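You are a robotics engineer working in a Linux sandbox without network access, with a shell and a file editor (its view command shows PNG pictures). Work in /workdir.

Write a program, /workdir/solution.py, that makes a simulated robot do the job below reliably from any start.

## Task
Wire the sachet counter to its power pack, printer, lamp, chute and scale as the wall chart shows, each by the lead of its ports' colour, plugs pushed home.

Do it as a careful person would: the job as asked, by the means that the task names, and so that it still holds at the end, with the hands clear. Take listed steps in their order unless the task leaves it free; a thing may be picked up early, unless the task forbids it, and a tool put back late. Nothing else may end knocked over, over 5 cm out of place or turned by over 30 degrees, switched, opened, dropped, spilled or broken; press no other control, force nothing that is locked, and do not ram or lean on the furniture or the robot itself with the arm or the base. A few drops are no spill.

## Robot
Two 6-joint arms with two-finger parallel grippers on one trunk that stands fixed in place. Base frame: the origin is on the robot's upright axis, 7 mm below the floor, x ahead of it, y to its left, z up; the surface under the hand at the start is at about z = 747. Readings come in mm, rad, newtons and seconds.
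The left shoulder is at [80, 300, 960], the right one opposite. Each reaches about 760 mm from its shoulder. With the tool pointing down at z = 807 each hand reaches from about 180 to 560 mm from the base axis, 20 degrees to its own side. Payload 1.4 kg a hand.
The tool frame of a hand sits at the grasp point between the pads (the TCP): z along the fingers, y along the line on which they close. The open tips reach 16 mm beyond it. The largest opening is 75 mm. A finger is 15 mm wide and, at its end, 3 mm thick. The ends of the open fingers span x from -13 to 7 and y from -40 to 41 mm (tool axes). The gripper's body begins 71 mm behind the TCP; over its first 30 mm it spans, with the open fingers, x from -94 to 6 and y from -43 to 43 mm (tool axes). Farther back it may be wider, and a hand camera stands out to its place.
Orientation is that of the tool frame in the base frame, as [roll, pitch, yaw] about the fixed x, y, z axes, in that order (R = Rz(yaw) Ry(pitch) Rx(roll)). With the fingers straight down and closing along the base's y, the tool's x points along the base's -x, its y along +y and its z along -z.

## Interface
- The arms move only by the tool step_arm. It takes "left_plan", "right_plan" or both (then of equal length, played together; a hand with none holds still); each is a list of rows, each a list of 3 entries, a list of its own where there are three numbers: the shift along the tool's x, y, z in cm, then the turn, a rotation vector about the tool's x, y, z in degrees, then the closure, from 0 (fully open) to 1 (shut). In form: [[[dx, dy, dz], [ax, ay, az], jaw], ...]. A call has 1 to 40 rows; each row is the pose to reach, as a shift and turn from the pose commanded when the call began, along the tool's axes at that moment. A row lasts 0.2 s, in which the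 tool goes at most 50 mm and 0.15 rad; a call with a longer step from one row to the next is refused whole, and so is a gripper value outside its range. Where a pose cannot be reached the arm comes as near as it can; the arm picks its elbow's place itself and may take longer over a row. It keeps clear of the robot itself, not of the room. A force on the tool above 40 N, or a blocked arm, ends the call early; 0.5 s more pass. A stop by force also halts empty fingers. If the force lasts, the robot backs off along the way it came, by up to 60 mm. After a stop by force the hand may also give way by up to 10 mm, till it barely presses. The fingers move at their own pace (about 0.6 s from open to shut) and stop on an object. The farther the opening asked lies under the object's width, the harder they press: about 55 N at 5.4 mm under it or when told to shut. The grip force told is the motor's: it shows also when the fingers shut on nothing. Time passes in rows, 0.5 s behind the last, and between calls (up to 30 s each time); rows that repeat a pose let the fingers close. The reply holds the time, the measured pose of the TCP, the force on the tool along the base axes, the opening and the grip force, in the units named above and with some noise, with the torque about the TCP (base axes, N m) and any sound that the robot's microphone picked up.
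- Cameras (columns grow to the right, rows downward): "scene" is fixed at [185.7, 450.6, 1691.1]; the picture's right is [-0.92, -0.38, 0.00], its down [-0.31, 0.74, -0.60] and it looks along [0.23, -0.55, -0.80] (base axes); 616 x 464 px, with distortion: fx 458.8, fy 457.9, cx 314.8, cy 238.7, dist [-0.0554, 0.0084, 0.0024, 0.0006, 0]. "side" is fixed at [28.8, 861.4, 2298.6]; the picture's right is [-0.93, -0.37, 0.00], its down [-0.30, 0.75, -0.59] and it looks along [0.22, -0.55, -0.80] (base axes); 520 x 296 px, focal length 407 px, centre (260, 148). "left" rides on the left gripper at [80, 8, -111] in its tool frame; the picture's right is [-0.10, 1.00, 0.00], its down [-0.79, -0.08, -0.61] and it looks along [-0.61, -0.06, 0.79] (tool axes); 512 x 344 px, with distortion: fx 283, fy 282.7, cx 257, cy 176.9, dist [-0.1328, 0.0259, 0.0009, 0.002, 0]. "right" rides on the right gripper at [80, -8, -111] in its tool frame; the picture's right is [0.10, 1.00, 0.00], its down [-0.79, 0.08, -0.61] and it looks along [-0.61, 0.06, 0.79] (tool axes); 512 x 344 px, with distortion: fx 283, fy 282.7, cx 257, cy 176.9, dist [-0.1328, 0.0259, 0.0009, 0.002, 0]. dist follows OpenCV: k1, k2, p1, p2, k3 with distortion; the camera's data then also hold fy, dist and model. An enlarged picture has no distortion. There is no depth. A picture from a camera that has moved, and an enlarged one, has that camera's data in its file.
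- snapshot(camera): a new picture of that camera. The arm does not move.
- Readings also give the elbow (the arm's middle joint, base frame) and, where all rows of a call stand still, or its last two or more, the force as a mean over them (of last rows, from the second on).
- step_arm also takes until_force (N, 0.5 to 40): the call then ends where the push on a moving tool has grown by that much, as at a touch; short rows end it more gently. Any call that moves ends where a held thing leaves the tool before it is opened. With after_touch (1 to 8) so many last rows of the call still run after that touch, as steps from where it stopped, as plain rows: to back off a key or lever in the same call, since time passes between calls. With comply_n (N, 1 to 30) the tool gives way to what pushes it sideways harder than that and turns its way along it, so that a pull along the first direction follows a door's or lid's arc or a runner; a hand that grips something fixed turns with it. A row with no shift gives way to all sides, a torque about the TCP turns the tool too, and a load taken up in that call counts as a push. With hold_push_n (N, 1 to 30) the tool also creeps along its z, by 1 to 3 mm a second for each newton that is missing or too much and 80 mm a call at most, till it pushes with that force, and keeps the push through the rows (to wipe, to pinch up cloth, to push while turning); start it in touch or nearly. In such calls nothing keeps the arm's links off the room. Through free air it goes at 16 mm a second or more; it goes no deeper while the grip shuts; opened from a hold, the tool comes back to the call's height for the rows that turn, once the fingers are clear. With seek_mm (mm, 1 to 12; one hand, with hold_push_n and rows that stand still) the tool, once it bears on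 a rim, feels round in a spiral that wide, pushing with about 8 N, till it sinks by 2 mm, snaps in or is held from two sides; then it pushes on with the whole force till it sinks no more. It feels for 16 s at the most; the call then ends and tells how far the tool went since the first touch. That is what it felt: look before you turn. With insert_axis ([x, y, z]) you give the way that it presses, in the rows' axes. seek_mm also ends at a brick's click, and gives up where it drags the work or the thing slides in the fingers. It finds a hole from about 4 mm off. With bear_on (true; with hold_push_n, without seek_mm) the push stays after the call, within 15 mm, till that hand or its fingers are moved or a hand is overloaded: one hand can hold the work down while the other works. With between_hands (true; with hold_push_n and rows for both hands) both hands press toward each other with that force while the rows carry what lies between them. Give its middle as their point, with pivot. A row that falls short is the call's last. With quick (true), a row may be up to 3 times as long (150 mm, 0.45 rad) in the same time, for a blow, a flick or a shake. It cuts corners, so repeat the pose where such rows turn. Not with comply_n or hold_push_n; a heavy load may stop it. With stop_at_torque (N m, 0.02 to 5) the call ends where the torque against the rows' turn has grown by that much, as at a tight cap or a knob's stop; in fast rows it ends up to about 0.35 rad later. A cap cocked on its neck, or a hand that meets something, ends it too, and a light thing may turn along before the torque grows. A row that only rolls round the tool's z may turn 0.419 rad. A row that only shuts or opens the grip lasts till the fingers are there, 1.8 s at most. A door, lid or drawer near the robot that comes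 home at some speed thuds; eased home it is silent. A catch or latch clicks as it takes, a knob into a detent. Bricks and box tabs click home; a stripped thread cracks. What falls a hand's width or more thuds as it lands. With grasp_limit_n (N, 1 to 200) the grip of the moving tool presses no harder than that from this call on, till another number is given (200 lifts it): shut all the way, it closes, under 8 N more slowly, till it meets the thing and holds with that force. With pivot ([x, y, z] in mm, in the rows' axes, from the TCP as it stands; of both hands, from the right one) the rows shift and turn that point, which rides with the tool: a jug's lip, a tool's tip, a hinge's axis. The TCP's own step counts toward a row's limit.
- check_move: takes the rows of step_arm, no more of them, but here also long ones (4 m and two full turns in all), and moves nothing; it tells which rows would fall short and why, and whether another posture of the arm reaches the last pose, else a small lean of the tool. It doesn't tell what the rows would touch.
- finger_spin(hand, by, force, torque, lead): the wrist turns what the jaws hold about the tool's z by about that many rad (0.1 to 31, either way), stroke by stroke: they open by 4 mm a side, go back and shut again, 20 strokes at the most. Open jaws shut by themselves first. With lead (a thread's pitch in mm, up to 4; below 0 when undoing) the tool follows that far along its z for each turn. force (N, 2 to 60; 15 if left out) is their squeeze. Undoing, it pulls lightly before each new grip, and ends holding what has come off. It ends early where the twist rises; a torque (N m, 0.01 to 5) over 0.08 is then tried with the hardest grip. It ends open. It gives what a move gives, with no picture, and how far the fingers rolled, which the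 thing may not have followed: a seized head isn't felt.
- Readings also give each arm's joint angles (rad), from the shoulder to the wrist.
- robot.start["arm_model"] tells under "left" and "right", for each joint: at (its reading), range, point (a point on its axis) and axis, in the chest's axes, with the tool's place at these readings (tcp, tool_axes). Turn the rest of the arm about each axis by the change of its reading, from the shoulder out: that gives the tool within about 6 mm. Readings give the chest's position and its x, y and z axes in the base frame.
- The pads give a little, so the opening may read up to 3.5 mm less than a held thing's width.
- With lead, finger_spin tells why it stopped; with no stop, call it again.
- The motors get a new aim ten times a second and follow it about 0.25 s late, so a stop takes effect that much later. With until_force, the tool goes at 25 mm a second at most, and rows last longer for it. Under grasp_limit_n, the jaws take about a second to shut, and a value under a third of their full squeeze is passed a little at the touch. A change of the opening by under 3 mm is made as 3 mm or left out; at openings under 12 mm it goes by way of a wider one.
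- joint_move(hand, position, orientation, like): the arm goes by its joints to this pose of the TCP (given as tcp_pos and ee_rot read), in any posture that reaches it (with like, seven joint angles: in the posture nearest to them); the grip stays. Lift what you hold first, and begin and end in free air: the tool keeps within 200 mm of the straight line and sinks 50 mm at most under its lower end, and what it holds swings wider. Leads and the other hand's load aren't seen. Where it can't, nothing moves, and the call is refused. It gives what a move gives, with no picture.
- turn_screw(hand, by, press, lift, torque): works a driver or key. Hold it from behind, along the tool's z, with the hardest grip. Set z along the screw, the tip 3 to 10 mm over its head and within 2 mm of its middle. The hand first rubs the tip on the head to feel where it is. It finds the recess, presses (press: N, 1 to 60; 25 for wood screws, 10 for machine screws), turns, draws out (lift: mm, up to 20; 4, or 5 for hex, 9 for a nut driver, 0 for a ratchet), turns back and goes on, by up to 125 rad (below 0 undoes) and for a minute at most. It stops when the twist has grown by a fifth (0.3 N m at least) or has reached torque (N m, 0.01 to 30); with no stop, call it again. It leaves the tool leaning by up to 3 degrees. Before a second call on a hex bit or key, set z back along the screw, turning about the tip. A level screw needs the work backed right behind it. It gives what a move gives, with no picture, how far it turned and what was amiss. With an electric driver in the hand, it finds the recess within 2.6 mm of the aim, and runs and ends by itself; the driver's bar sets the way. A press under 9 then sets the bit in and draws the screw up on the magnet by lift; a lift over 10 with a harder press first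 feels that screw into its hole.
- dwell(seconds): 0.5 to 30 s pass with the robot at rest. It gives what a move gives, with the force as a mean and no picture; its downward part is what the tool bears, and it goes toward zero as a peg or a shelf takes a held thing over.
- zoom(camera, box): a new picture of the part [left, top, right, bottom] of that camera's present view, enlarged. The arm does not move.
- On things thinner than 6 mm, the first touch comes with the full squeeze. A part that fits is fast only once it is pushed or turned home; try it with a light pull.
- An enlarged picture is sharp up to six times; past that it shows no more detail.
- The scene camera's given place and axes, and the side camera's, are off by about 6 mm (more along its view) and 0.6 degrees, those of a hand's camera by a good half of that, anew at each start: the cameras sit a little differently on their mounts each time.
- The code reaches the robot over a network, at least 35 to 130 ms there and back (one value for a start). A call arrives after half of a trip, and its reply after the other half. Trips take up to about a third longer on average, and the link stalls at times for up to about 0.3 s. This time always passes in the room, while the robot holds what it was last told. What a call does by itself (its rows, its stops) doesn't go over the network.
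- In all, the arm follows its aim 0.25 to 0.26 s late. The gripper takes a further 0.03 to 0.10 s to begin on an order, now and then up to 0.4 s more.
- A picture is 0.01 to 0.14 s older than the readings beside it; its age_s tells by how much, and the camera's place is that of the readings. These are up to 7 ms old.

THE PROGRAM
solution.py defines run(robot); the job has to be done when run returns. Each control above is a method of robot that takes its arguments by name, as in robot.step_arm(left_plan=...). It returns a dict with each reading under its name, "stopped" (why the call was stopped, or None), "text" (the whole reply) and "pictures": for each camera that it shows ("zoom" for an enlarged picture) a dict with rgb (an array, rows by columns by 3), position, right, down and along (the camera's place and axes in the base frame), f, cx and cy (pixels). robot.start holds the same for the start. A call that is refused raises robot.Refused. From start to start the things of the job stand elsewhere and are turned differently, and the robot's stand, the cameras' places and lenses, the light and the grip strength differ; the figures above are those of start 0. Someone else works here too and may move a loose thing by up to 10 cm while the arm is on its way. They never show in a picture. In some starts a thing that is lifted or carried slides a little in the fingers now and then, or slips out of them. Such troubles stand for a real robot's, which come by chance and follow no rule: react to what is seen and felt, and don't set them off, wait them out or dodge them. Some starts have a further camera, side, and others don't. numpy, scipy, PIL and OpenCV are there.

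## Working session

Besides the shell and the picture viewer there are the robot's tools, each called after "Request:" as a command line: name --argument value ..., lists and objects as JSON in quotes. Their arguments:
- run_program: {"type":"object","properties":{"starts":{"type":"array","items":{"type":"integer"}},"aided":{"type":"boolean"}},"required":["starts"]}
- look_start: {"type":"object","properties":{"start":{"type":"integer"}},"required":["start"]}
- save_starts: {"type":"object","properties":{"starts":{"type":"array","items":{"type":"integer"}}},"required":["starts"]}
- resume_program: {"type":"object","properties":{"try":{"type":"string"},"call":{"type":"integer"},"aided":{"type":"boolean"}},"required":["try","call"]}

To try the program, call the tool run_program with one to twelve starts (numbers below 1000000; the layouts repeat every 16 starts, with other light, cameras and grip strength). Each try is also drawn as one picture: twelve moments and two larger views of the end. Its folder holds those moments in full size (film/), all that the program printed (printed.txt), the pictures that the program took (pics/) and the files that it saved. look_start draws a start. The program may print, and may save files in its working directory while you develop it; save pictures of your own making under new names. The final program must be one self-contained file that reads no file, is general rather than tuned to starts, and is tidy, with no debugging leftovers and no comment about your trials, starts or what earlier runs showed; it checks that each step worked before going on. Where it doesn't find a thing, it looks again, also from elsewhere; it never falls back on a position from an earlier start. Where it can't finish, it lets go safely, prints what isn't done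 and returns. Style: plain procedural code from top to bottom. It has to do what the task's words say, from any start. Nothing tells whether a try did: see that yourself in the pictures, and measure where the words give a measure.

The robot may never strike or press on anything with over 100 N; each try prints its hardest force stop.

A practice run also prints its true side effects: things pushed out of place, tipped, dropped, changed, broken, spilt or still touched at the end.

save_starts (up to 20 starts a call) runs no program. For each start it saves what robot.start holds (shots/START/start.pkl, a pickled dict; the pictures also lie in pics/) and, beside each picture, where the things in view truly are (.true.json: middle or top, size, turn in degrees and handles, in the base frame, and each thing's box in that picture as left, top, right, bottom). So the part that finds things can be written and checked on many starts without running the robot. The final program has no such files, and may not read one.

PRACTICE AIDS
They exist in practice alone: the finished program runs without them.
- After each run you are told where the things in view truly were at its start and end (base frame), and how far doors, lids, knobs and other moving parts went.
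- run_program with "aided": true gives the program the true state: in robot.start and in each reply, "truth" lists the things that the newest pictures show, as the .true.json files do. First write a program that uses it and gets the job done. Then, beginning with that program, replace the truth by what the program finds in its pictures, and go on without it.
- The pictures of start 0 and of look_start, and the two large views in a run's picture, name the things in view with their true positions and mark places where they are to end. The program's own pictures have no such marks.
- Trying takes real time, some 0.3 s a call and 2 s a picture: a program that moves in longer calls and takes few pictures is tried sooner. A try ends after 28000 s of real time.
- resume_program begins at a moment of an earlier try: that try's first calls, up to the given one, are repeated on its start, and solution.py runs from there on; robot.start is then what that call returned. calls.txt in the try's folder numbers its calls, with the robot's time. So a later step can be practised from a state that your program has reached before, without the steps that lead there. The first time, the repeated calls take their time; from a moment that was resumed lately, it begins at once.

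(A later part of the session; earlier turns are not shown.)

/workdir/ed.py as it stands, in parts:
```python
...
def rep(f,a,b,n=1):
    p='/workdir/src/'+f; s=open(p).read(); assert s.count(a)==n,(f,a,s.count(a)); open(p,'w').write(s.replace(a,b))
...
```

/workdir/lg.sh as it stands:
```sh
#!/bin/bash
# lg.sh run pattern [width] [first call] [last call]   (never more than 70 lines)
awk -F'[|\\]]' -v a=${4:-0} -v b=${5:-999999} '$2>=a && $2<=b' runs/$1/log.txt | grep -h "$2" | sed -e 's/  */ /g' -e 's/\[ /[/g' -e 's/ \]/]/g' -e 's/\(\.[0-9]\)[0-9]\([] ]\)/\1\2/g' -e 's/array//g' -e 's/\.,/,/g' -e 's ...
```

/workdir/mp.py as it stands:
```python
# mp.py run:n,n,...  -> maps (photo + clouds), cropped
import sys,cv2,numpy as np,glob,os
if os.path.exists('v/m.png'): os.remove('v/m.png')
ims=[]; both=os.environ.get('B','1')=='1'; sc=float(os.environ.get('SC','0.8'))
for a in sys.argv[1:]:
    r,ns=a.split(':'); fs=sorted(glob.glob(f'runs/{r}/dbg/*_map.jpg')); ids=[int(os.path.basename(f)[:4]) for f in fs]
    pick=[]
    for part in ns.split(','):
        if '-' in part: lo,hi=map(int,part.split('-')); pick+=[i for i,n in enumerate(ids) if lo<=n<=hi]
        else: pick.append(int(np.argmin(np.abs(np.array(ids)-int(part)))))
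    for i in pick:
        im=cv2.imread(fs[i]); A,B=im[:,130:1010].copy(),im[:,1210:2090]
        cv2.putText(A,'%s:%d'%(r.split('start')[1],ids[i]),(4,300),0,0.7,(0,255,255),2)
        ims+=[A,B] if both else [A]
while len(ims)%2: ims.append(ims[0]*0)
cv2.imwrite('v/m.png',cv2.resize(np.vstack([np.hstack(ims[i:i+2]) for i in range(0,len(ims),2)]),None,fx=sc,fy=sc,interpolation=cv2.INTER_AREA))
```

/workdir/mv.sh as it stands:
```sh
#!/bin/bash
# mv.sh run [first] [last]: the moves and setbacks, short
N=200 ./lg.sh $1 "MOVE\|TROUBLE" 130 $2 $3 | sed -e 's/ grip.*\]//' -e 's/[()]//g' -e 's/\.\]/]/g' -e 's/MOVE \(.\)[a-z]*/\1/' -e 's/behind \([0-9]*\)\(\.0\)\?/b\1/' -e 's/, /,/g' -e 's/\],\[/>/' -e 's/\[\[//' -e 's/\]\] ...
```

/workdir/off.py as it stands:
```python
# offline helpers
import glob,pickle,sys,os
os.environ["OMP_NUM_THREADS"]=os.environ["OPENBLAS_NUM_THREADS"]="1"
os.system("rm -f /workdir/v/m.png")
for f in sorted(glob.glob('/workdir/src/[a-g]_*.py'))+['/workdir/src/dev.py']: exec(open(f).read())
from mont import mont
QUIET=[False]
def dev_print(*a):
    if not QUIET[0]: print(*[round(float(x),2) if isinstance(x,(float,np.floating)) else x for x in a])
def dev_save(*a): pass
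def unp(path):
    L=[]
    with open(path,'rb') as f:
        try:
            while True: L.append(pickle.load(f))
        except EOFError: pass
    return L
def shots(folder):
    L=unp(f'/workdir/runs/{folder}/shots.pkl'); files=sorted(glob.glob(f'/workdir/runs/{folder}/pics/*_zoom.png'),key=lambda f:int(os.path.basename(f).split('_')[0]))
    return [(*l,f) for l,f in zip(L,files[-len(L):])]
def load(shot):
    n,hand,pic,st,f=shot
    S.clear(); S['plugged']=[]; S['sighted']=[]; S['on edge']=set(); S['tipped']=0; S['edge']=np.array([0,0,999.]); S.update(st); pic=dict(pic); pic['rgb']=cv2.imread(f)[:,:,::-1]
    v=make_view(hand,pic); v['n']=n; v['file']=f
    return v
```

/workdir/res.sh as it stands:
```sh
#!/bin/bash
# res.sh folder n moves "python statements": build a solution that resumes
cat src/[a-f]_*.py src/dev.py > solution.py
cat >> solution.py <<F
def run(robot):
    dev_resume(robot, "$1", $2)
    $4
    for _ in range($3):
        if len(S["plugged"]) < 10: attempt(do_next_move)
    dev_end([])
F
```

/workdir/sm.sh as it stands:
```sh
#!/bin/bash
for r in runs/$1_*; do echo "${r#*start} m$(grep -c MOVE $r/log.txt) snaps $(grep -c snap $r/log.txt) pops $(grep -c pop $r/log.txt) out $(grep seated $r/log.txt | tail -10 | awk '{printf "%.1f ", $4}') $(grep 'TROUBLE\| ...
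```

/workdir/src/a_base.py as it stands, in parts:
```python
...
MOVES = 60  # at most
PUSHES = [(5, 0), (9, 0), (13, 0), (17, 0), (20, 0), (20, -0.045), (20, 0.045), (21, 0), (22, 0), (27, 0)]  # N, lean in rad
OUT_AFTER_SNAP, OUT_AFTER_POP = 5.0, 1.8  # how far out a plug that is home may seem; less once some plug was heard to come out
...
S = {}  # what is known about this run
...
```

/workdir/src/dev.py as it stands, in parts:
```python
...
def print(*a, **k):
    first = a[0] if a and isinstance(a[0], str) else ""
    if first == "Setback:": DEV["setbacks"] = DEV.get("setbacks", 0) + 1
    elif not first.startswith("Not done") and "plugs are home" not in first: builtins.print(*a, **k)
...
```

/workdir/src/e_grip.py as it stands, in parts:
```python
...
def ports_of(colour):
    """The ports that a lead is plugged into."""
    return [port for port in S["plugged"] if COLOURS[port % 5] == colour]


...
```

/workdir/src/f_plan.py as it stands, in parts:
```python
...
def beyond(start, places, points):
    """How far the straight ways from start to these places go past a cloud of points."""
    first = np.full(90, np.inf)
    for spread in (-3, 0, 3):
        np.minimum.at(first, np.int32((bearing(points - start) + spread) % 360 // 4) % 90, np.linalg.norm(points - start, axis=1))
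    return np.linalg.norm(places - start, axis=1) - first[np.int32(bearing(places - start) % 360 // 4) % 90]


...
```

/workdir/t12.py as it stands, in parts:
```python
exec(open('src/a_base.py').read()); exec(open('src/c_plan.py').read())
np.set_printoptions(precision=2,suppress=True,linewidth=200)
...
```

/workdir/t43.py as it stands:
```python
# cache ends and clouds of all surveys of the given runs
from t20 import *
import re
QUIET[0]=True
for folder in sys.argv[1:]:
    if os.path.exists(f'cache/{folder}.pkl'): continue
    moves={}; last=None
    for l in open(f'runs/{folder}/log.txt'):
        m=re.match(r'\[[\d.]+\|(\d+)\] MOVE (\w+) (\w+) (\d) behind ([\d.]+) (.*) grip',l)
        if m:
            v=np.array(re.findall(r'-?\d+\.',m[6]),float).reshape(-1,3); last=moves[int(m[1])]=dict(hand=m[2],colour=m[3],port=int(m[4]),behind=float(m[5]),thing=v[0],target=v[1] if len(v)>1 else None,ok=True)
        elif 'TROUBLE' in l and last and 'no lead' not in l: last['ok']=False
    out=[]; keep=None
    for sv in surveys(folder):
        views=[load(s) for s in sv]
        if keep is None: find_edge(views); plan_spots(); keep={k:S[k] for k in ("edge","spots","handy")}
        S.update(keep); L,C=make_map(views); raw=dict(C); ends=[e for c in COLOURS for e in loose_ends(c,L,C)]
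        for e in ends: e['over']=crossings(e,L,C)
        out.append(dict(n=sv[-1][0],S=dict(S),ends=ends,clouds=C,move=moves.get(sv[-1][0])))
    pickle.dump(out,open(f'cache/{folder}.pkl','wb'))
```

```bash
cd /workdir; ./lg.sh 039_start212 "push\|touch\|seated\|ease\|held\|lean\|>>\|TROUBLE" 150; ./res.sh 032_start212 647 0 "attempt(check_port, 4)"
```

```text
[626] held [0. 10.7 0.2 5.4 0.0 5.3] 16.1
[627] lean 0 -33.02
[631] touch [0.7 -0.4 -0.7]
[632] push 5 [6.8 -0.8 2.5] [-5.3 -2.0 -0.6] [0.7 -0.7 0.0]
[633] push 9 [10.0 0.2 2.3] [-11.8 -2.1 1.6] [0.1 -0.5 -0.2]
[634] push 13 [9.9 0.4 2.0] [-15.6 -2.4 4.1] [-0.0 -0.2 -0.2]
[635] push 17 [10.6 0.4 1.4] [-18.1 -1.6 1.4] [0.0 -0.1 -0.1]
[636] push 20 [10.6 0.3 1.1] [-21.5 -1.3 -0.1] [-0.0 -0.0 -0.2]
[637] push 20 [10.6 0.4 0.1] [-25.8 -0.9 4.5] [-0.5 1.2 -0.4]
[638] >> ['heard: snap']
[638] push 20 [15.2 -0.2 1.4] [-16.1 2.0 -2.] [0.3 -1.7 -0.2]
```

Request:
resume_program --try "032_start212" --call 647 --aided true

```text
start 212: the program ran to its end; ended at 832 s after 24 calls; force stops 0; side effects: none; picture: runs/040_start212/film.png
truly, at the start (base frame, mm): black lead middle [275.0, 197.0, 739.0]; black plug middle [337.0, 383.0, 743.0], turned -54.0 degrees; black plug middle [296.0, -15.0, 743.0], turned -174.0 degrees; white lead middle [426.0, 105.0, 742.0]; white plug middle [369.0, 289.0, 743.0], turned 48.0 degrees; white plug middle [413.0, -107.0, 743.0], turned -180.0 degrees; yellow lead middle [196.0, -22.0, 738.0]; yellow plug middle [250.0, 186.0, 743.0], turned -8.0 degrees; yellow plug middle [221.0, -216.0, 743.0], turned -129.0 degrees; red lead middle [438.0, 47.0, 740.0]; red plug middle [462.0, 262.0, 743.0], turned -13.0 degrees; red plug middle [455.0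, -169.0, 743.0], turned -168.0 degrees; blue lead middle [447.0, 134.0, 739.0]; blue plug middle [405.0, 347.0, 743.0], turned 13.0 degrees; blue plug middle [462.0, -81.0, 743.0], turned 174.0 degrees
truly, at the end (base frame, mm): black lead middle [274.0, 197.0, 739.0]; black plug middle [336.0, 384.0, 743.0], turned -54.0 degrees; white lead middle [356.0, 192.0, 756.0]; white plug middle [462.0, 271.0, 777.0], turned -85.0 degrees; white plug middle [471.0, 127.0, 777.0], turned -86.0 degrees; yellow lead middle [196.0, -22.0, 738.0]; yellow plug middle [250.0, 186.0, 743.0], turned -8.0 degrees; yellow plug middle [221.0, -216.0, 743.0], turned -129.0 degrees; red lead middle [405.0, -50.0, 753.0]; red plug middle [479.0, 28.0, 777.0], turned -87.0 degrees; red plug middle [492.0, -179.0, 777.0], turned -87.0 degrees; blue lead middle [410.0, -156.0, 751.0]; blue plug middle [482.0, -23.0, 777.0], turned -86.0 degrees; blue plug middle [498.0, -297.0, 777.0], turned -87.0 degrees; large check weight middle [460.0, 463.0, 769.0], turned 3.0 degrees; large check weight middle [457.0, 517.0, 769.0], turned 3.0 degrees
home 0 plugged 6 setbacks 0
```

```bash
cd /workdir; ./lg.sh 040_start212 "push\|touch\|seated\|ease\|held\|lean\|>>\|TROUBLE" 150
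```

```text
[651] seated 4 3.2 [0.95, 0.98, 1.03, 0.8]
[658] push 5 [10.1 0.1 -0.3] [-5.7 -1.8 -0.8] [0.2 0.4 0.2]
[659] push 9 [10.3 0.5 -0.2] [-10.1 -1.5 -2.1] [0.2 0.5 0.1]
[660] push 13 [10.0 0.7 -0.3] [-13.3 -1.9 1.9] [0.2 0.4 0.1]
[661] push 17 [9.9 0.8 -0.9] [-16.0 -1.4 -1.5] [0.1 0.4 -0.0]
[662] push 20 [10.7 0.4 -1.0] [-18.5 0.8 -0.7] [0.5 0.4 -0.1]
[663] push 20 [10.7 0.4 -1.7] [-19.3 -1.9 -3.6] [0.3 1.9 0.0]
[664] >> ['heard: snap']
[664] push 20 [16.4 -1.6 -0.3] [-18.0 1.7 -1.] [0.8 -1.7 -0.4]
[671] seated 4 -1.7 [1.06, 0.97, 0.97, 0.4]
```

```bash
cd /workdir; python3 - <<'F'
from ed import *
rep('a_base.py','(20, -0.045), (20, 0.045)','(20, 0.045), (20, -0.045)')
F
cat src/[a-f]_*.py src/dev.py > solution.py; python3 lint.py; rm -rf src_041; cp -r src src_041; df -h /workdir | tail -1
```

```text
unused {'time'}
/dev/vda        252G   19G   63G  24% /
```

Request:
run_program --starts '[2996,2997,2998,2999,3000,3003,3004,3005,3008,3009,3015,3019]' --aided true

```text
start 2996: the program ran to its end; ended at 1218 s after 1043 calls; force stops 0; side effects: none; picture: runs/041_start2996/film.png
truly, at the start (base frame, mm): black lead middle [275.0, 197.0, 739.0]; black plug middle [337.0, 383.0, 743.0], turned -54.0 degrees; black plug middle [296.0, -15.0, 743.0], turned -174.0 degrees; white lead middle [426.0, 105.0, 742.0]; white plug middle [369.0, 289.0, 743.0], turned 48.0 degrees; white plug middle [413.0, -107.0, 743.0], turned -180.0 degrees; yellow lead middle [196.0, -22.0, 738.0]; yellow plug middle [250.0, 186.0, 743.0], turned -8.0 degrees; yellow plug middle [221.0, -216.0, 743.0], turned -129.0 degrees; red lead middle [438.0, 47.0, 740.0]; red plug middle [462.0, 262.0, 743.0], turned -13.0 degrees; red plug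 middle [455.0, -169.0, 743.0], turned -168.0 degrees; blue lead middle [447.0, 134.0, 739.0]; blue plug middle [405.0, 347.0, 743.0], turned 13.0 degrees; blue plug middle [462.0, -81.0, 743.0], turned 174.0 degrees; large check weight middle [460.0, 463.0, 769.0], turned 3.0 degrees
truly, at the end (base frame, mm): black lead middle [357.0, 267.0, 760.0]; black plug middle [456.0, 375.0, 777.0], turned -86.0 degrees; black plug middle [468.0, 177.0, 777.0], turned -87.0 degrees; white lead middle [356.0, 195.0, 755.0]; white plug middle [462.0, 272.0, 776.0], turned -87.0 degrees; white plug middle [471.0, 127.0, 776.0], turned -86.0 degrees; yellow lead middle [370.0, -10.0, 756.0]; yellow plug middle [476.0, 78.0, 777.0], turned -87.0 degrees; yellow plug middle [485.0, -92.0, 777.0], turned -86.0 degrees; red lead middle [381.0, -80.0, 754.0]; red plug middle [479.0, 28.0, 777.0], turned -87.0 degrees; red plug middle [492.0, -179.0, 777.0], turned -86.0 degrees; blue lead middle [397.0, -164.0, 758.0]; blue plug middle [482.0, -23.0, 777.0], turned -86.0 degrees; blue plug middle [498.0, -297.0, 776.0], turned -88.0 degrees; large check weight middle [460.0, 463.0, 769.0], turned 3.0 degrees
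home 10 plugged 10 setbacks 0

start 2997: the program ran to its end; ended at 928 s after 792 calls; force stops 0; side effects: none; picture: runs/041_start2997/film.png
truly, at the start (base frame, mm): black lead middle [270.0, 15.0, 746.0]; black plug middle [326.0, 224.0, 748.0], turned -14.0 degrees; black plug middle [231.0, -196.0, 748.0], turned 176.0 degrees; white lead middle [397.0, -49.0, 744.0]; white plug middle [421.0, 165.0, 748.0], turned -7.0 degrees; white plug middle [372.0, -263.0, 748.0], turned 173.0 degrees; yellow lead middle [268.0, -96.0, 745.0]; yellow plug middle [279.0, 121.0, 748.0], turned -3.0 degrees; yellow plug middle [228.0, -309.0, 748.0], turned 162.0 degrees; red lead middle [412.0, 37.0, 747.0]; red plug middle [504.0, 226.0, 748.0], turned -28.0 degrees; red plug middle [435.0, -155.0, 749.0], turned -141.0 degrees; blue lead middle [374.0, -92.0, 745.0]; blue plug middle [369.0, 118.0, 748.0], turned 29.0 degrees; blue plug middle [285.0, -267.0, 748.0], turned 107.0 degrees; large check weight middle [528.0, 357.0, 774.0], turned -6.0 degrees
truly, at the end (base frame, mm): black lead middle [396.0, 183.0, 763.0]; black plug middle [510.0, 270.0, 782.0], turned -95.0 degrees; black plug middle [491.0, 73.0, 782.0], turned -96.0 degrees; white lead middle [383.0, 105.0, 761.0]; white plug middle [500.0, 168.0, 782.0], turned -96.0 degrees; white plug middle [485.0, 23.0, 782.0], turned -94.0 degrees; yellow lead middle [366.0, -96.0, 762.0]; yellow plug middle [483.0, -26.0, 782.0], turned -96.0 degrees; yellow plug middle [466.0, -196.0, 782.0], turned -95.0 degrees; red lead middle [363.0, -172.0, 761.0]; red plug middle [478.0, -76.0, 782.0], turned -96.0 degrees; red plug middle [458.0, -282.0, 782.0], turned -96.0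 degrees; blue lead middle [368.0, -253.0, 765.0]; blue plug middle [473.0, -126.0, 782.0], turned -95.0 degrees; blue plug middle [446.0, -400.0, 782.0], turned -96.0 degrees; large check weight middle [528.0, 357.0, 774.0], turned -6.0 degrees
home 10 plugged 10 setbacks 0

start 2998: the program ran to its end; ended at 1177 s after 942 calls; force stops 0; side effects: none; picture: runs/041_start2998/film.png
truly, at the start (base frame, mm): black lead middle [436.0, 150.0, 747.0]; black plug middle [407.0, 349.0, 749.0], turned -25.0 degrees; black plug middle [536.0, -37.0, 749.0], turned -146.0 degrees; white lead middle [377.0, 47.0, 748.0]; white plug middle [362.0, 240.0, 749.0], turned 6.0 degrees; white plug middle [485.0, -115.0, 749.0], turned -121.0 degrees; yellow lead middle [280.0, 48.0, 746.0]; yellow plug middle [280.0, 248.0, 749.0], turned -41.0 degrees; yellow plug middle [368.0, -147.0, 749.0], turned -145.0 degrees; red lead middle [479.0, 2.0, 746.0]; red plug middle [361.0, 181.0, 752.0], turned 44.0 degrees; red plug middle [543.0, -203.0, 749.0], turned -167.0 degrees; blue lead middle [376.0, 21.0, 745.0]; blue plug middle [333.0, 232.0, 749.0], turned 19.0 degrees; blue plug middle [411.0, -193.0, 749.0], turned -168.0 degrees; large check weight middle [438.0, 487.0, 775.0], turned 13.0 degrees
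truly, at the end (base frame, mm): black lead middle [371.0, 278.0, 766.0]; black plug middle [449.0, 399.0, 783.0], turned -77.0 degrees; black plug middle [494.0, 206.0, 783.0], turned -77.0 degrees; white lead middle [382.0, 210.0, 763.0]; white plug middle [472.0, 299.0, 783.0], turned -77.0 degrees; white plug middle [505.0, 157.0, 783.0], turned -77.0 degrees; yellow lead middle [432.0, -1.0, 763.0]; yellow plug middle [520.0, 109.0, 783.0], turned -77.0 degrees; yellow plug middle [558.0, -56.0, 783.0], turned -77.0 degrees; red lead middle [460.0, -77.0, 759.0]; red plug middle [531.0, 61.0, 783.0], turned -77.0 degrees; red plug middle [579.0, -141.0, 783.0], turned -76.0 degrees; blue lead middle [485.0, -145.0, 762.0]; blue plug middle [541.0, 11.0, 782.0], turned -76.0 degrees; blue plug middle [606.0, -256.0, 783.0], turned -77.0 degrees; large check weight middle [438.0, 487.0, 775.0], turned 13.0 degrees
home 10 plugged 10 setbacks 1

start 2999: the program ran to its end; ended at 1191 s after 1008 calls; force stops 0; side effects: none; picture: runs/041_start2999/film.png
truly, at the start (base frame, mm): black lead middle [423.0, 242.0, 753.0]; black plug middle [415.0, 429.0, 755.0], turned 53.0 degrees; black plug middle [317.0, 62.0, 755.0], turned 142.0 degrees; white lead middle [394.0, 228.0, 752.0]; white plug middle [376.0, 422.0, 755.0], turned -21.0 degrees; white plug middle [450.0, 38.0, 755.0], turned -174.0 degrees; yellow lead middle [246.0, 99.0, 751.0]; yellow plug middle [291.0, 270.0, 755.0], turned -64.0 degrees; yellow plug middle [350.0, -77.0, 755.0], turned -126.0 degrees; red lead middle [493.0, 92.0, 751.0]; red plug middle [494.0, 308.0, 755.0], turned -4.0 degrees; red plug middle [548.0, -115.0, 755.0], turned -153.0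 degrees; blue lead middle [375.0, 150.0, 751.0]; blue plug middle [289.0, 341.0, 755.0], turned 43.0 degrees; blue plug middle [433.0, -53.0, 755.0], turned -142.0 degrees; large check weight middle [457.0, 573.0, 780.0], turned 9.0 degrees
truly, at the end (base frame, mm): black lead middle [373.0, 376.0, 770.0]; black plug middle [461.0, 485.0, 788.0], turned -80.0 degrees; black plug middle [491.0, 289.0, 788.0], turned -82.0 degrees; white lead middle [378.0, 301.0, 767.0]; white plug middle [476.0, 383.0, 788.0], turned -81.0 degrees; white plug middle [498.0, 240.0, 788.0], turned -81.0 degrees; yellow lead middle [411.0, 92.0, 768.0]; yellow plug middle [508.0, 191.0, 788.0], turned -82.0 degrees; yellow plug middle [534.0, 23.0, 788.0], turned -81.0 degrees; red lead middle [444.0, -4.0, 768.0]; red plug middle [516.0, 141.0, 788.0], turned -81.0 degrees; red plug middle [547.0, -63.0, 788.0], turned -82.0 degrees; blue lead middle [455.0, -55.0, 769.0]; blue plug middle [523.0, 91.0, 788.0], turned -80.0 degrees; blue plug middle [565.0, -180.0, 788.0], turned -81.0 degrees; large check weight middle [457.0, 573.0, 780.0], turned 9.0 degrees
home 10 plugged 10 setbacks 0

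start 3000: the program ran to its end; ended at 1133 s after 1005 calls; force stops 1, the hardest at 40 N; side effects: none; picture: runs/041_start3000/film.png
truly, at the start (base frame, mm): black lead middle [398.0, 79.0, 742.0]; black plug middle [350.0, 282.0, 745.0], turned 43.0 degrees; black plug middle [396.0, -135.0, 745.0], turned 174.0 degrees; white lead middle [383.0, 79.0, 741.0]; white plug middle [396.0, 294.0, 745.0], turned -3.0 degrees; white plug middle [371.0, -136.0, 745.0], turned 177.0 degrees; yellow lead middle [218.0, -87.0, 742.0]; yellow plug middle [269.0, 107.0, 745.0], turned -38.0 degrees; yellow plug middle [289.0, -280.0, 745.0], turned -152.0 degrees; red lead middle [451.0, -81.0, 742.0]; red plug middle [438.0, 136.0, 745.0], turned 0.0 degrees; red plug middle [432.0, -293.0, 745.0], turned 158.0 degrees; blue lead middle [381.0, -59.0, 744.0]; blue plug middle [328.0, 112.0, 746.0], turned 61.0 degrees; blue plug middle [382.0, -265.0, 745.0], turned -162.0 degrees; large check weight middle [420.0, 395.0, 771.0], turned 7.0 degrees
truly, at the end (base frame, mm): black lead middle [330.0, 199.0, 758.0]; black plug middle [421.0, 307.0, 778.0], turned -83.0 degrees; black plug middle [445.0, 110.0, 779.0], turned -83.0 degrees; white lead middle [332.0, 126.0, 756.0]; white plug middle [433.0, 205.0, 779.0], turned -84.0 degrees; white plug middle [450.0, 60.0, 778.0], turned -82.0 degrees; yellow lead middle [363.0, -93.0, 758.0]; yellow plug middle [459.0, 11.0, 779.0], turned -83.0 degrees; yellow plug middle [480.0, -158.0, 779.0], turned -83.0 degrees; red lead middle [373.0, -151.0, 757.0]; red plug middle [465.0, -39.0, 779.0], turned -83.0 degrees; red plug middle [490.0, -244.0, 779.0], turned -83.0 degrees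; blue lead middle [395.0, -237.0, 761.0]; blue plug middle [471.0, -88.0, 779.0], turned -83.0 degrees; blue plug middle [504.0, -361.0, 779.0], turned -84.0 degrees; large check weight middle [420.0, 395.0, 771.0], turned 7.0 degrees
home 10 plugged 10 setbacks 1

start 3003: the program ran to its end; ended at 1190 s after 966 calls; force stops 1, the hardest at 40 N; side effects: none; picture: runs/041_start3003/film.png
truly, at the start (base frame, mm): black lead middle [384.0, 93.0, 746.0]; black plug middle [364.0, 287.0, 749.0], turned -18.0 degrees; black plug middle [351.0, -115.0, 750.0], turned 157.0 degrees; white lead middle [438.0, 28.0, 745.0]; white plug middle [438.0, 221.0, 750.0], turned -29.0 degrees; white plug middle [419.0, -183.0, 749.0], turned 162.0 degrees; yellow lead middle [281.0, -45.0, 745.0]; yellow plug middle [254.0, 169.0, 749.0], turned -11.0 degrees; yellow plug middle [312.0, -260.0, 749.0], turned -170.0 degrees; red lead middle [503.0, -73.0, 745.0]; red plug middle [506.0, 145.0, 749.0], turned -1.0 degrees; red plug middle [501.0, -291.0, 749.0], turned 178.0 degrees; blue lead middle [380.0, -7.0, 746.0]; blue plug middle [408.0, 208.0, 750.0], turned -12.0 degrees; blue plug middle [374.0, -224.0, 749.0], turned -180.0 degrees; large check weight middle [511.0, 410.0, 775.0], turned 2.0 degrees
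truly, at the end (base frame, mm): black lead middle [413.0, 204.0, 763.0]; black plug middle [505.0, 322.0, 783.0], turned -87.0 degrees; black plug middle [511.0, 124.0, 783.0], turned -88.0 degrees; white lead middle [414.0, 161.0, 765.0]; white plug middle [508.0, 219.0, 782.0], turned 93.0 degrees; white plug middle [512.0, 74.0, 783.0], turned 93.0 degrees; yellow lead middle [409.0, -66.0, 763.0]; yellow plug middle [517.0, 24.0, 783.0], turned -88.0 degrees; yellow plug middle [523.0, -146.0, 783.0], turned -88.0 degrees; red lead middle [417.0, -132.0, 761.0]; red plug middle [519.0, -26.0, 783.0], turned -88.0 degrees; red plug middle [526.0, -233.0, 783.0], turned -88.0 degrees; blue lead middle [432.0, -217.0, 766.0]; blue plug middle [520.0, -76.0, 783.0], turned -87.0 degrees; blue plug middle [529.0, -351.0, 782.0], turned -88.0 degrees; large check weight middle [511.0, 410.0, 775.0], turned 2.0 degrees
home 10 plugged 10 setbacks 1

start 3004: the program ran to its end; ended at 1144 s after 976 calls; force stops 0; side effects: none; picture: runs/041_start3004/film.png
truly, at the start (base frame, mm): black lead middle [342.0, 70.0, 749.0]; black plug middle [375.0, 283.0, 752.0], turned -9.0 degrees; black plug middle [308.0, -143.0, 752.0], turned 171.0 degrees; white lead middle [406.0, -111.0, 748.0]; white plug middle [390.0, 103.0, 752.0], turned 8.0 degrees; white plug middle [387.0, -325.0, 752.0], turned 171.0 degrees; yellow lead middle [270.0, -100.0, 748.0]; yellow plug middle [269.0, 115.0, 752.0], turned -12.0 degrees; yellow plug middle [293.0, -314.0, 752.0], turned 178.0 degrees; red lead middle [452.0, -95.0, 748.0]; red plug middle [431.0, 116.0, 752.0], turned 27.0 degrees; red plug middle [409.0, -304.0, 752.0], turned 161.0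 degrees; blue lead middle [348.0, -20.0, 750.0]; blue plug middle [306.0, 181.0, 752.0], turned 22.0 degrees; blue plug middle [347.0, -230.0, 752.0], turned 174.0 degrees; large check weight middle [461.0, 370.0, 777.0], turned 3.0 degrees
truly, at the end (base frame, mm): black lead middle [359.0, 176.0, 767.0]; black plug middle [456.0, 282.0, 785.0], turned -87.0 degrees; black plug middle [467.0, 84.0, 785.0], turned -87.0 degrees; white lead middle [356.0, 109.0, 764.0]; white plug middle [461.0, 180.0, 785.0], turned -88.0 degrees; white plug middle [469.0, 34.0, 786.0], turned -87.0 degrees; yellow lead middle [368.0, -105.0, 764.0]; yellow plug middle [474.0, -15.0, 785.0], turned -87.0 degrees; yellow plug middle [483.0, -185.0, 785.0], turned -87.0 degrees; red lead middle [396.0, -155.0, 763.0]; red plug middle [477.0, -65.0, 785.0], turned -87.0 degrees; red plug middle [487.0, -272.0, 785.0], turned -87.0 degrees; blue lead middle [402.0, -245.0, 767.0]; blue plug middle [478.0, -115.0, 785.0], turned -87.0 degrees; blue plug middle [493.0, -390.0, 785.0], turned -87.0 degrees; large check weight middle [461.0, 370.0, 777.0], turned 3.0 degrees
home 10 plugged 10 setbacks 0

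start 3005: the program ran to its end; ended at 3185 s after 2621 calls; force stops 0; side effects: none; picture: runs/041_start3005/film.png
truly, at the start (base frame, mm): black lead middle [317.0, 108.0, 739.0]; black plug middle [268.0, 310.0, 743.0], turned 28.0 degrees; black plug middle [315.0, -105.0, 743.0], turned -177.0 degrees; white lead middle [382.0, 210.0, 739.0]; white plug middle [305.0, 409.0, 743.0], turned 17.0 degrees; white plug middle [402.0, 6.0, 743.0], turned 164.0 degrees; yellow lead middle [272.0, 1.0, 739.0]; yellow plug middle [227.0, 214.0, 743.0], turned 8.0 degrees; yellow plug middle [306.0, -214.0, 743.0], turned -171.0 degrees; red lead middle [439.0, 50.0, 739.0]; red plug middle [418.0, 266.0, 743.0], turned 14.0 degrees; red plug middle [434.0, -168.0, 743.0], turned -179.0 degrees; blue lead middle [343.0, -3.0, 739.0]; blue plug middle [341.0, 211.0, 743.0], turned 2.0 degrees; blue plug middle [413.0, -196.0, 743.0], turned -137.0 degrees; large check weight middle [432.0, 499.0, 769.0], turned 6.0 degrees
truly, at the end (base frame, mm): black lead middle [343.0, 320.0, 759.0]; black plug middle [432.0, 410.0, 777.0], turned -83.0 degrees; black plug middle [454.0, 213.0, 776.0], turned -85.0 degrees; white lead middle [352.0, 223.0, 757.0]; white plug middle [443.0, 308.0, 777.0], turned -85.0 degrees; white plug middle [458.0, 162.0, 777.0], turned -79.0 degrees; yellow lead middle [366.0, 20.0, 756.0]; yellow plug middle [467.0, 114.0, 777.0], turned -84.0 degrees; yellow plug middle [485.0, -55.0, 777.0], turned -84.0 degrees; red lead middle [388.0, -70.0, 755.0]; red plug middle [472.0, 64.0, 777.0], turned -83.0 degrees; red plug middle [494.0, -142.0, 776.0], turned -84.0 degrees; blue lead middle [331.0,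 -264.0, 745.0]; blue plug middle [290.0, -156.0, 747.0], turned 124.0 degrees; blue plug middle [506.0, -259.0, 777.0], turned -83.0 degrees; large check weight middle [432.0, 499.0, 769.0], turned 6.0 degrees
home 9 plugged 9 setbacks 17

start 3008: the program ran to its end; ended at 1489 s after 1317 calls; force stops 1, the hardest at 40 N; side effects: none; picture: runs/041_start3008/film.png
truly, at the start (base frame, mm): black lead middle [291.0, 24.0, 750.0]; black plug middle [366.0, 216.0, 753.0], turned -2.0 degrees; black plug middle [212.0, -173.0, 753.0], turned 161.0 degrees; white lead middle [375.0, 27.0, 749.0]; white plug middle [389.0, 238.0, 753.0], turned 11.0 degrees; white plug middle [320.0, -181.0, 753.0], turned 169.0 degrees; yellow lead middle [230.0, -98.0, 750.0]; yellow plug middle [274.0, 112.0, 753.0], turned 3.0 degrees; yellow plug middle [181.0, -308.0, 753.0], turned 180.0 degrees; red lead middle [397.0, -138.0, 749.0]; red plug middle [445.0, 74.0, 753.0], turned -13.0 degrees; red plug middle [375.0, -354.0, 753.0], turned -180.0 degrees; blue lead middle [286.0, -120.0, 749.0]; blue plug middle [343.0, 85.0, 753.0], turned -8.0 degrees; blue plug middle [281.0, -327.0, 753.0], turned -162.0 degrees; large check weight middle [531.0, 323.0, 779.0], turned -12.0 degrees
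truly, at the end (base frame, mm): black lead middle [392.0, 178.0, 767.0]; black plug middle [503.0, 239.0, 787.0], turned -101.0 degrees; black plug middle [464.0, 45.0, 787.0], turned -102.0 degrees; white lead middle [362.0, 95.0, 765.0]; white plug middle [483.0, 138.0, 787.0], turned -103.0 degrees; white plug middle [454.0, -5.0, 787.0], turned -101.0 degrees; yellow lead middle [321.0, -116.0, 767.0]; yellow plug middle [446.0, -54.0, 787.0], turned -102.0 degrees; yellow plug middle [411.0, -220.0, 787.0], turned -102.0 degrees; red lead middle [312.0, -179.0, 768.0]; red plug middle [436.0, -103.0, 787.0], turned 78.0 degrees; red plug middle [393.0, -305.0, 787.0], turned 78.0 degrees; blue lead middle [306.0, -268.0, 771.0]; blue plug middle [425.0, -152.0, 787.0], turned -101.0 degrees; blue plug middle [370.0, -421.0, 787.0], turned -103.0 degrees; large check weight middle [531.0, 323.0, 779.0], turned -12.0 degrees
home 10 plugged 10 setbacks 5

start 3009: the program ran to its end; ended at 947 s after 804 calls; force stops 0; side effects: none; picture: runs/041_start3009/film.png
truly, at the start (base frame, mm): black lead middle [346.0, -53.0, 735.0]; black plug middle [353.0, 159.0, 738.0], turned -21.0 degrees; black plug middle [335.0, -267.0, 738.0], turned 167.0 degrees; white lead middle [366.0, -12.0, 737.0]; white plug middle [447.0, 159.0, 738.0], turned -53.0 degrees; white plug middle [399.0, -209.0, 738.0], turned -175.0 degrees; yellow lead middle [226.0, -67.0, 731.0]; yellow plug middle [265.0, 119.0, 738.0], turned -61.0 degrees; yellow plug middle [311.0, -257.0, 738.0], turned -143.0 degrees; red lead middle [455.0, -9.0, 736.0]; red plug middle [497.0, 183.0, 738.0], turned -39.0 degrees; red plug middle [525.0, -208.0, 738.0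], turned -155.0 degrees; blue lead middle [490.0, -92.0, 735.0]; blue plug middle [508.0, 125.0, 738.0], turned -5.0 degrees; blue plug middle [472.0, -308.0, 738.0], turned 175.0 degrees; large check weight middle [506.0, 395.0, 764.0], turned 4.0 degrees
truly, at the end (base frame, mm): black lead middle [405.0, 197.0, 753.0]; black plug middle [502.0, 306.0, 772.0], turned -86.0 degrees; black plug middle [517.0, 109.0, 772.0], turned -86.0 degrees; white lead middle [408.0, 114.0, 750.0]; white plug middle [510.0, 204.0, 771.0], turned -87.0 degrees; white plug middle [520.0, 59.0, 772.0], turned -85.0 degrees; yellow lead middle [424.0, -93.0, 752.0]; yellow plug middle [527.0, 9.0, 772.0], turned -86.0 degrees; yellow plug middle [539.0, -160.0, 772.0], turned -86.0 degrees; red lead middle [432.0, -152.0, 755.0]; red plug middle [530.0, -41.0, 772.0], turned 94.0 degrees; red plug middle [545.0, -247.0, 772.0], turned 94.0 degrees; blue lead middle [450.0, -231.0, 750.0]; blue plug middle [532.0, -91.0, 772.0], turned -86.0 degrees; blue plug middle [552.0, -364.0, 772.0], turned -87.0 degrees; large check weight middle [506.0, 395.0, 764.0], turned 4.0 degrees
home 10 plugged 10 setbacks 0

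start 3015: the program ran to its end; ended at 1099 s after 861 calls; force stops 0; side effects: none; picture: runs/041_start3015/film.png
truly, at the start (base frame, mm): black lead middle [423.0, 242.0, 753.0]; black plug middle [415.0, 429.0, 755.0], turned 53.0 degrees; black plug middle [317.0, 62.0, 755.0], turned 142.0 degrees; white lead middle [394.0, 228.0, 752.0]; white plug middle [376.0, 422.0, 755.0], turned -21.0 degrees; white plug middle [450.0, 38.0, 755.0], turned -174.0 degrees; yellow lead middle [246.0, 99.0, 751.0]; yellow plug middle [291.0, 270.0, 755.0], turned -64.0 degrees; yellow plug middle [350.0, -77.0, 755.0], turned -126.0 degrees; red lead middle [493.0, 92.0, 751.0]; red plug middle [494.0, 308.0, 755.0], turned -4.0 degrees; red plug middle [548.0, -115.0, 755.0], turned -153.0 degrees; blue lead middle [375.0, 150.0, 751.0]; blue plug middle [289.0, 341.0, 755.0], turned 43.0 degrees; blue plug middle [433.0, -53.0, 755.0], turned -142.0 degrees; large check weight middle [457.0, 573.0, 780.0], turned 9.0 degrees
truly, at the end (base frame, mm): black lead middle [372.0, 377.0, 770.0]; black plug middle [461.0, 485.0, 788.0], turned -80.0 degrees; black plug middle [490.0, 289.0, 788.0], turned -82.0 degrees; white lead middle [378.0, 298.0, 767.0]; white plug middle [476.0, 383.0, 788.0], turned -81.0 degrees; white plug middle [498.0, 239.0, 788.0], turned -81.0 degrees; yellow lead middle [411.0, 93.0, 768.0]; yellow plug middle [508.0, 191.0, 788.0], turned -82.0 degrees; yellow plug middle [534.0, 23.0, 788.0], turned -81.0 degrees; red lead middle [446.0, -1.0, 766.0]; red plug middle [515.0, 141.0, 788.0], turned -81.0 degrees; red plug middle [547.0, -63.0, 788.0], turned -81.0 degrees; blue lead middle [465.0,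 -47.0, 772.0]; blue plug middle [523.0, 92.0, 788.0], turned -81.0 degrees; blue plug middle [564.0, -180.0, 788.0], turned -81.0 degrees; large check weight middle [457.0, 573.0, 780.0], turned 9.0 degrees
home 10 plugged 10 setbacks 0

start 3019: the program ran to its end; ended at 1302 s after 1118 calls; force stops 0; side effects: none; picture: runs/041_start3019/film.png
truly, at the start (base frame, mm): black lead middle [384.0, 93.0, 746.0]; black plug middle [364.0, 287.0, 749.0], turned -18.0 degrees; black plug middle [351.0, -115.0, 750.0], turned 157.0 degrees; white lead middle [438.0, 28.0, 745.0]; white plug middle [438.0, 221.0, 750.0], turned -29.0 degrees; white plug middle [419.0, -183.0, 749.0], turned 162.0 degrees; yellow lead middle [281.0, -45.0, 745.0]; yellow plug middle [254.0, 169.0, 749.0], turned -11.0 degrees; yellow plug middle [312.0, -260.0, 749.0], turned -170.0 degrees; red lead middle [503.0, -73.0, 745.0]; red plug middle [506.0, 145.0, 749.0], turned -1.0 degrees; red plug middle [501.0, -291.0, 749.0], turned 178.0 degrees; blue lead middle [380.0, -7.0, 746.0]; blue plug middle [408.0, 208.0, 750.0], turned -12.0 degrees; blue plug middle [374.0, -224.0, 749.0], turned -180.0 degrees; large check weight middle [511.0, 410.0, 775.0], turned 2.0 degrees
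truly, at the end (base frame, mm): black lead middle [442.0, 169.0, 766.0]; black plug middle [505.0, 321.0, 783.0], turned -85.0 degrees; black plug middle [512.0, 124.0, 783.0], turned -86.0 degrees; white lead middle [417.0, 116.0, 761.0]; white plug middle [508.0, 219.0, 782.0], turned -88.0 degrees; white plug middle [513.0, 74.0, 783.0], turned -87.0 degrees; yellow lead middle [409.0, -66.0, 762.0]; yellow plug middle [517.0, 24.0, 783.0], turned -88.0 degrees; yellow plug middle [523.0, -146.0, 782.0], turned -88.0 degrees; red lead middle [417.0, -130.0, 761.0]; red plug middle [519.0, -26.0, 783.0], turned -88.0 degrees; red plug middle [526.0, -233.0, 783.0], turned -88.0 degrees; blue lead middle [434.0, -205.0, 765.0]; blue plug middle [520.0, -76.0, 783.0], turned -87.0 degrees; blue plug middle [529.0, -351.0, 783.0], turned -87.0 degrees; large check weight middle [511.0, 410.0, 775.0], turned 2.0 degrees
home 10 plugged 10 setbacks 2
```

```bash
cd /workdir; ./sm.sh 041
```

```text
2996 m20 snaps 10 pops 0 out -1.2 0.1 2.0 -1.5 1.6 0.8 2.1 -0.5 0.8 -0.3  
2997 m13 snaps 10 pops 0 out -1.6 0.7 -0.2 -1.7 0.8 0.3 0.7 0.8 0.8 1.1  
2998 m18 snaps 10 pops 0 out -1.3 0.8 1.1 2.1 1.1 0.0 -0.9 -0.2 1.3 0.8  588 fingers do not hold white lead;
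2999 m19 snaps 10 pops 0 out -1.8 0.0 0.3 2.0 0.9 1.1 1.9 0.5 0.8 0.5  
3000 m19 snaps 10 pops 0 out -1.5 0.7 0.3 1.5 1.3 1.0 2.9 0.1 1.1 1.5  590]    >> ['stopped in row 1 (right han;648 fingers do not hold white lead;
3003 m17 snaps 10 pops 0 out -1.0 0.3 -0.3 -1.7 0.8 0.2 1.9 0.8 2.2 1.4  437]    >> ['stopped in row 1 (left hand;455 white plug does not go in;
3004 m19 snaps 10 pops 0 out -1.8 0.2 0.4 2.0 0.9 1.0 -2.4 0.1 1.1 0.9  
3005 m60 snaps 9 pops 0 out 0.6 1.5 1.1 0.2 0.3 0.2 -0.8 0.5 0.7 1.0  570 blue plug is not where it was expect;600 blue plug is not where it was expect;791 fingers do not hold blue lead;1357 fingers do not hold blue lead;1519 fingers do not hold blue lead;1593 fingers do not hold blue lead;
3008 m26 snaps 10 pops 0 out 1.3 1.9 0.1 1.0 1.2 0.2 0.7 -0.0 1.8 1.0  212 red plug does not go in;254 right arm did not get through;291]    >> ['stopped in row 1 (right han;335 right arm did not get through;413 right arm did not get through;711 fingers do not hold white lead;
3009 m15 snaps 10 pops 0 out 2.1 -0.3 0.6 2.4 0.3 0.5 1.2 -0.1 1.6 2.1  
3015 m16 snaps 10 pops 0 out -0.2 0.7 0.7 1.0 1.0 1.0 2.0 1.4 1.1 0.7  
3019 m19 snaps 10 pops 0 out -1.8 0.7 0.9 1.1 0.9 0.1 1.1 -0.2 1.4 0.5  607 another lead is in way of blue one;754 blue plug does not go in;
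```

```bash
cd /workdir; ./mv.sh 041_start3005 | cut -c1-110 | head -36; B=0 SC=0.56 python3 mp.py 041_start3005:480-830
```

```text
[97] r red 8 b0 -76,-276,-95 89 s24
[146] l white 6 b0 -139,315,100 83 
[229] l white 1 b0 -86,-119,-95 8 s12
[296] l red 3 b150 -129,-47,81>-145,-190,60 41 
[336] l red 3 b0 -101,-38,45 1 
[389] l black 5 b0 -189,220,110>-150,315,100 95 
[429] l black 5 b0 -151,319,95 3 
[480] r blue 9 b0 -98,-317,-65 95 s-12
[526] l blue 4 b135 -131,-127,109>-173,-222,40 91 
[563] l blue 4 b0 -63,-95,35 1  ! blue plug is not where it was expected
[593] l blue 4 b0 -63,-95,35 29  ! blue plug is not where it was expected
[624] l blue 4 b45 -99,-121,36>-112,-200,20 38 
[662] l blue 4 b75 -92,-181,-7>-145,-210,0 42 
[702] r blue 4 b120 -131,-174,-4>-190,-310,0 50 
[737] l blue 4 b60 -72,-194,-22>-156,-199,40 58 
[775] l blue 4 b0 -61,-138,5 16  ! MISS blue lead
[815] l blue 4 b0 -61,-138,5>-90,-335,-80 102 
[859] r blue 4 b0 -84,-326,-80>-170,-285,-60 20 
[896] l blue 4 b0 -165,-315,-95>-170,-435,-40 36 
[937] r blue 4 b0 -174,-388,-85>-170,-360,-100 30 
[975] r blue 4 b0 -172,-359,-90>-110,-310,-40 96 
[1012] r blue 4 b0 -98,-305,-40>-110,-335,-40 61 
[1052] l yellow 7 b0 -226,-310,-95 95 
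[1103] r yellow 2 b0 -244,149,100 11 
[1152] r blue 4 b206 -192,-260,102>-186,-388,80 111 
[1192] r blue 4 b135 -178,-243,9>-233,-272,40 139 
[1229] r blue 4 b165 -239,-271,88>-219,-397,80 126 
[1266] r blue 4 b120 -258,-307,37>-222,-437,40 110 
[1305] r blue 4 b0 -134,-364,30>-230,-260,20 75 
[1342] r blue 4 b0 -245,-256,65 39  ! MISS blue lead
[1380] l blue 4 b0 -251,-252,70>-210,-210,0 88 
[1418] l black 0 b195 -141,129,-101>-104,307,-80 72 
[1456] l black 0 b0 -132,104,-65 10 
[1506] r blue 4 b0 -190,-220,45 77  ! MISS blue lead
[1542] l blue 4 b0 -193,-219,45>-170,-410,0 148 
```

View /workdir/v/m.png

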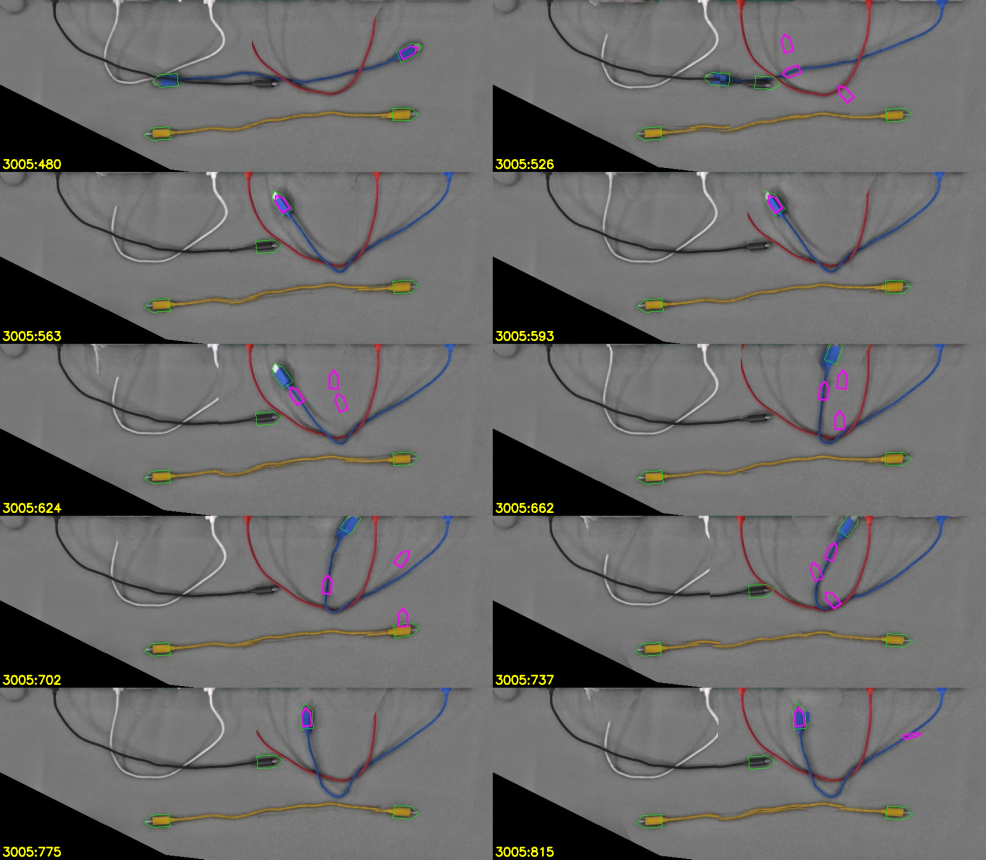

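```bash
cd /workdir; (timeout 570 python3 t43.py 041_start2996 041_start2997 041_start2998 041_start2999 041_start3000 041_start3003 041_start3004 041_start3008 031_start205 031_start206 031_start207 &) ; timeout 570 python3 t43.py 041_start3005 041_start3009 041_start3015 041_start3019 031_start208 031_start209 031_start210 031_start211; ls cache | wc -l
```

```text
57
```

```bash
cd /workdir; cat > t57.py <<'F'
from off import *
for f in sorted(glob.glob('cache/02[348]*')+glob.glob('cache/0[34]*')):
    D=pickle.load(open(f,'rb'))
    for i,d in enumerate(D[:-1]):
        m=d['move']
        if not m or not m['ok'] or m['target'] is None or d['S'].get('on edge') or m['colour'] not in('blue','white') or i>22: continue
        S.clear(); S.update(d['S'])
        e=[e for e in d['ends'] if e['port']==m['port']]
        if not e: continue
        e=e[0]
        b=[beyond(m['thing'][:2],m['target'][None,:2],d['clouds'][o][:,:2])[0] for o,a in e['over'].items() if len(ports_of(o))==2 and a.max()>m['behind']]
        if b and max(b)>-30:
            after=''.join(('P' if x['move']['target'] is None else 's')+('' if x['move']['ok'] else '!') for x in D[i+1:] if x['move'] and x['move']['port']==m['port'])
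            print(f[6:-4],d['n'],m['colour'],len(ports_of(m['colour'])),m['behind'],round(max(b)),after[:14])
F
python3 t57.py
```

```text
023_start13 854 blue 1 135.0 176 P
023_start5 716 blue 1 165.0 209 ss!sP
023_start5 832 blue 1 105.0 24 P
023_start6 611 blue 1 0.0 61 P
023_start7 654 blue 0 75.0 76 sP
023_start7 691 blue 0 0.0 98 P
023_start9 432 blue 1 0.0 59 P
023_start9 939 white 0 0.0 67 ssP
024_start43 586 blue 1 180.0 99 sP!P!sP!sP!s!P
024_start43 733 blue 1 0.0 54 P!sP!s!P!sP!sP
028_start22 653 blue 1 165.0 85 P
028_start23 571 blue 0 60.0 85 sP
028_start24 484 white 0 45.0 -19 P
028_start24 573 blue 0 75.0 25 s!s!sP
028_start24 813 white 1 180.0 64 P!sssP
028_start28 472 white 1 270.0 136 ssP
028_start28 648 blue 0 75.0 -27 P
028_start31 681 blue 1 135.0 31 P!P
028_start37 444 blue 1 165.0 63 ssP
028_start37 482 blue 1 105.0 21 sP
028_start37 519 blue 1 45.0 25 P
028_start41 364 blue 1 0.0 61 P
028_start75 523 white 1 75.0 -30 P
028_start75 835 blue 1 165.0 75 sP!ssP
031_start200 491 white 0 75.0 -21 P
031_start201 363 blue 1 0.0 59 P
031_start204 640 white 1 210.0 137 sP
031_start204 813 blue 0 150.0 71 sP
031_start210 763 blue 1 0.0 56 sP
032_start212 551 blue 1 0.0 99 P
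032_start213 513 blue 1 150.0 66 P
032_start214 506 white 1 60.0 -30 P
032_start214 657 blue 1 150.0 64 P
032_start215 653 blue 0 60.0 50 sP
032_start215 781 blue 1 225.0 37 ssP!sP!ssP!ssP
041_start2996 476 blue 0 0.0 67 P
041_start2996 563 blue 1 0.0 62 ssP
041_start2999 531 blue 0 60.0 62 sssP
041_start2999 604 blue 0 0.0 90 sP
041_start3000 770 white 1 165.0 -21 P
041_start3004 476 blue 0 45.0 66 P
041_start3004 651 white 1 165.0 -2 sP
041_start3005 526 blue 1 135.0 26 P!P!ssssP!ssss
041_start3005 662 blue 1 75.0 -20 ssP!ssssssssss
041_start3005 702 blue 1 120.0 92 sP!sssssssssss
041_start3005 737 blue 1 60.0 -10 P!sssssssssssP
041_start3015 553 blue 0 90.0 84 sP
```

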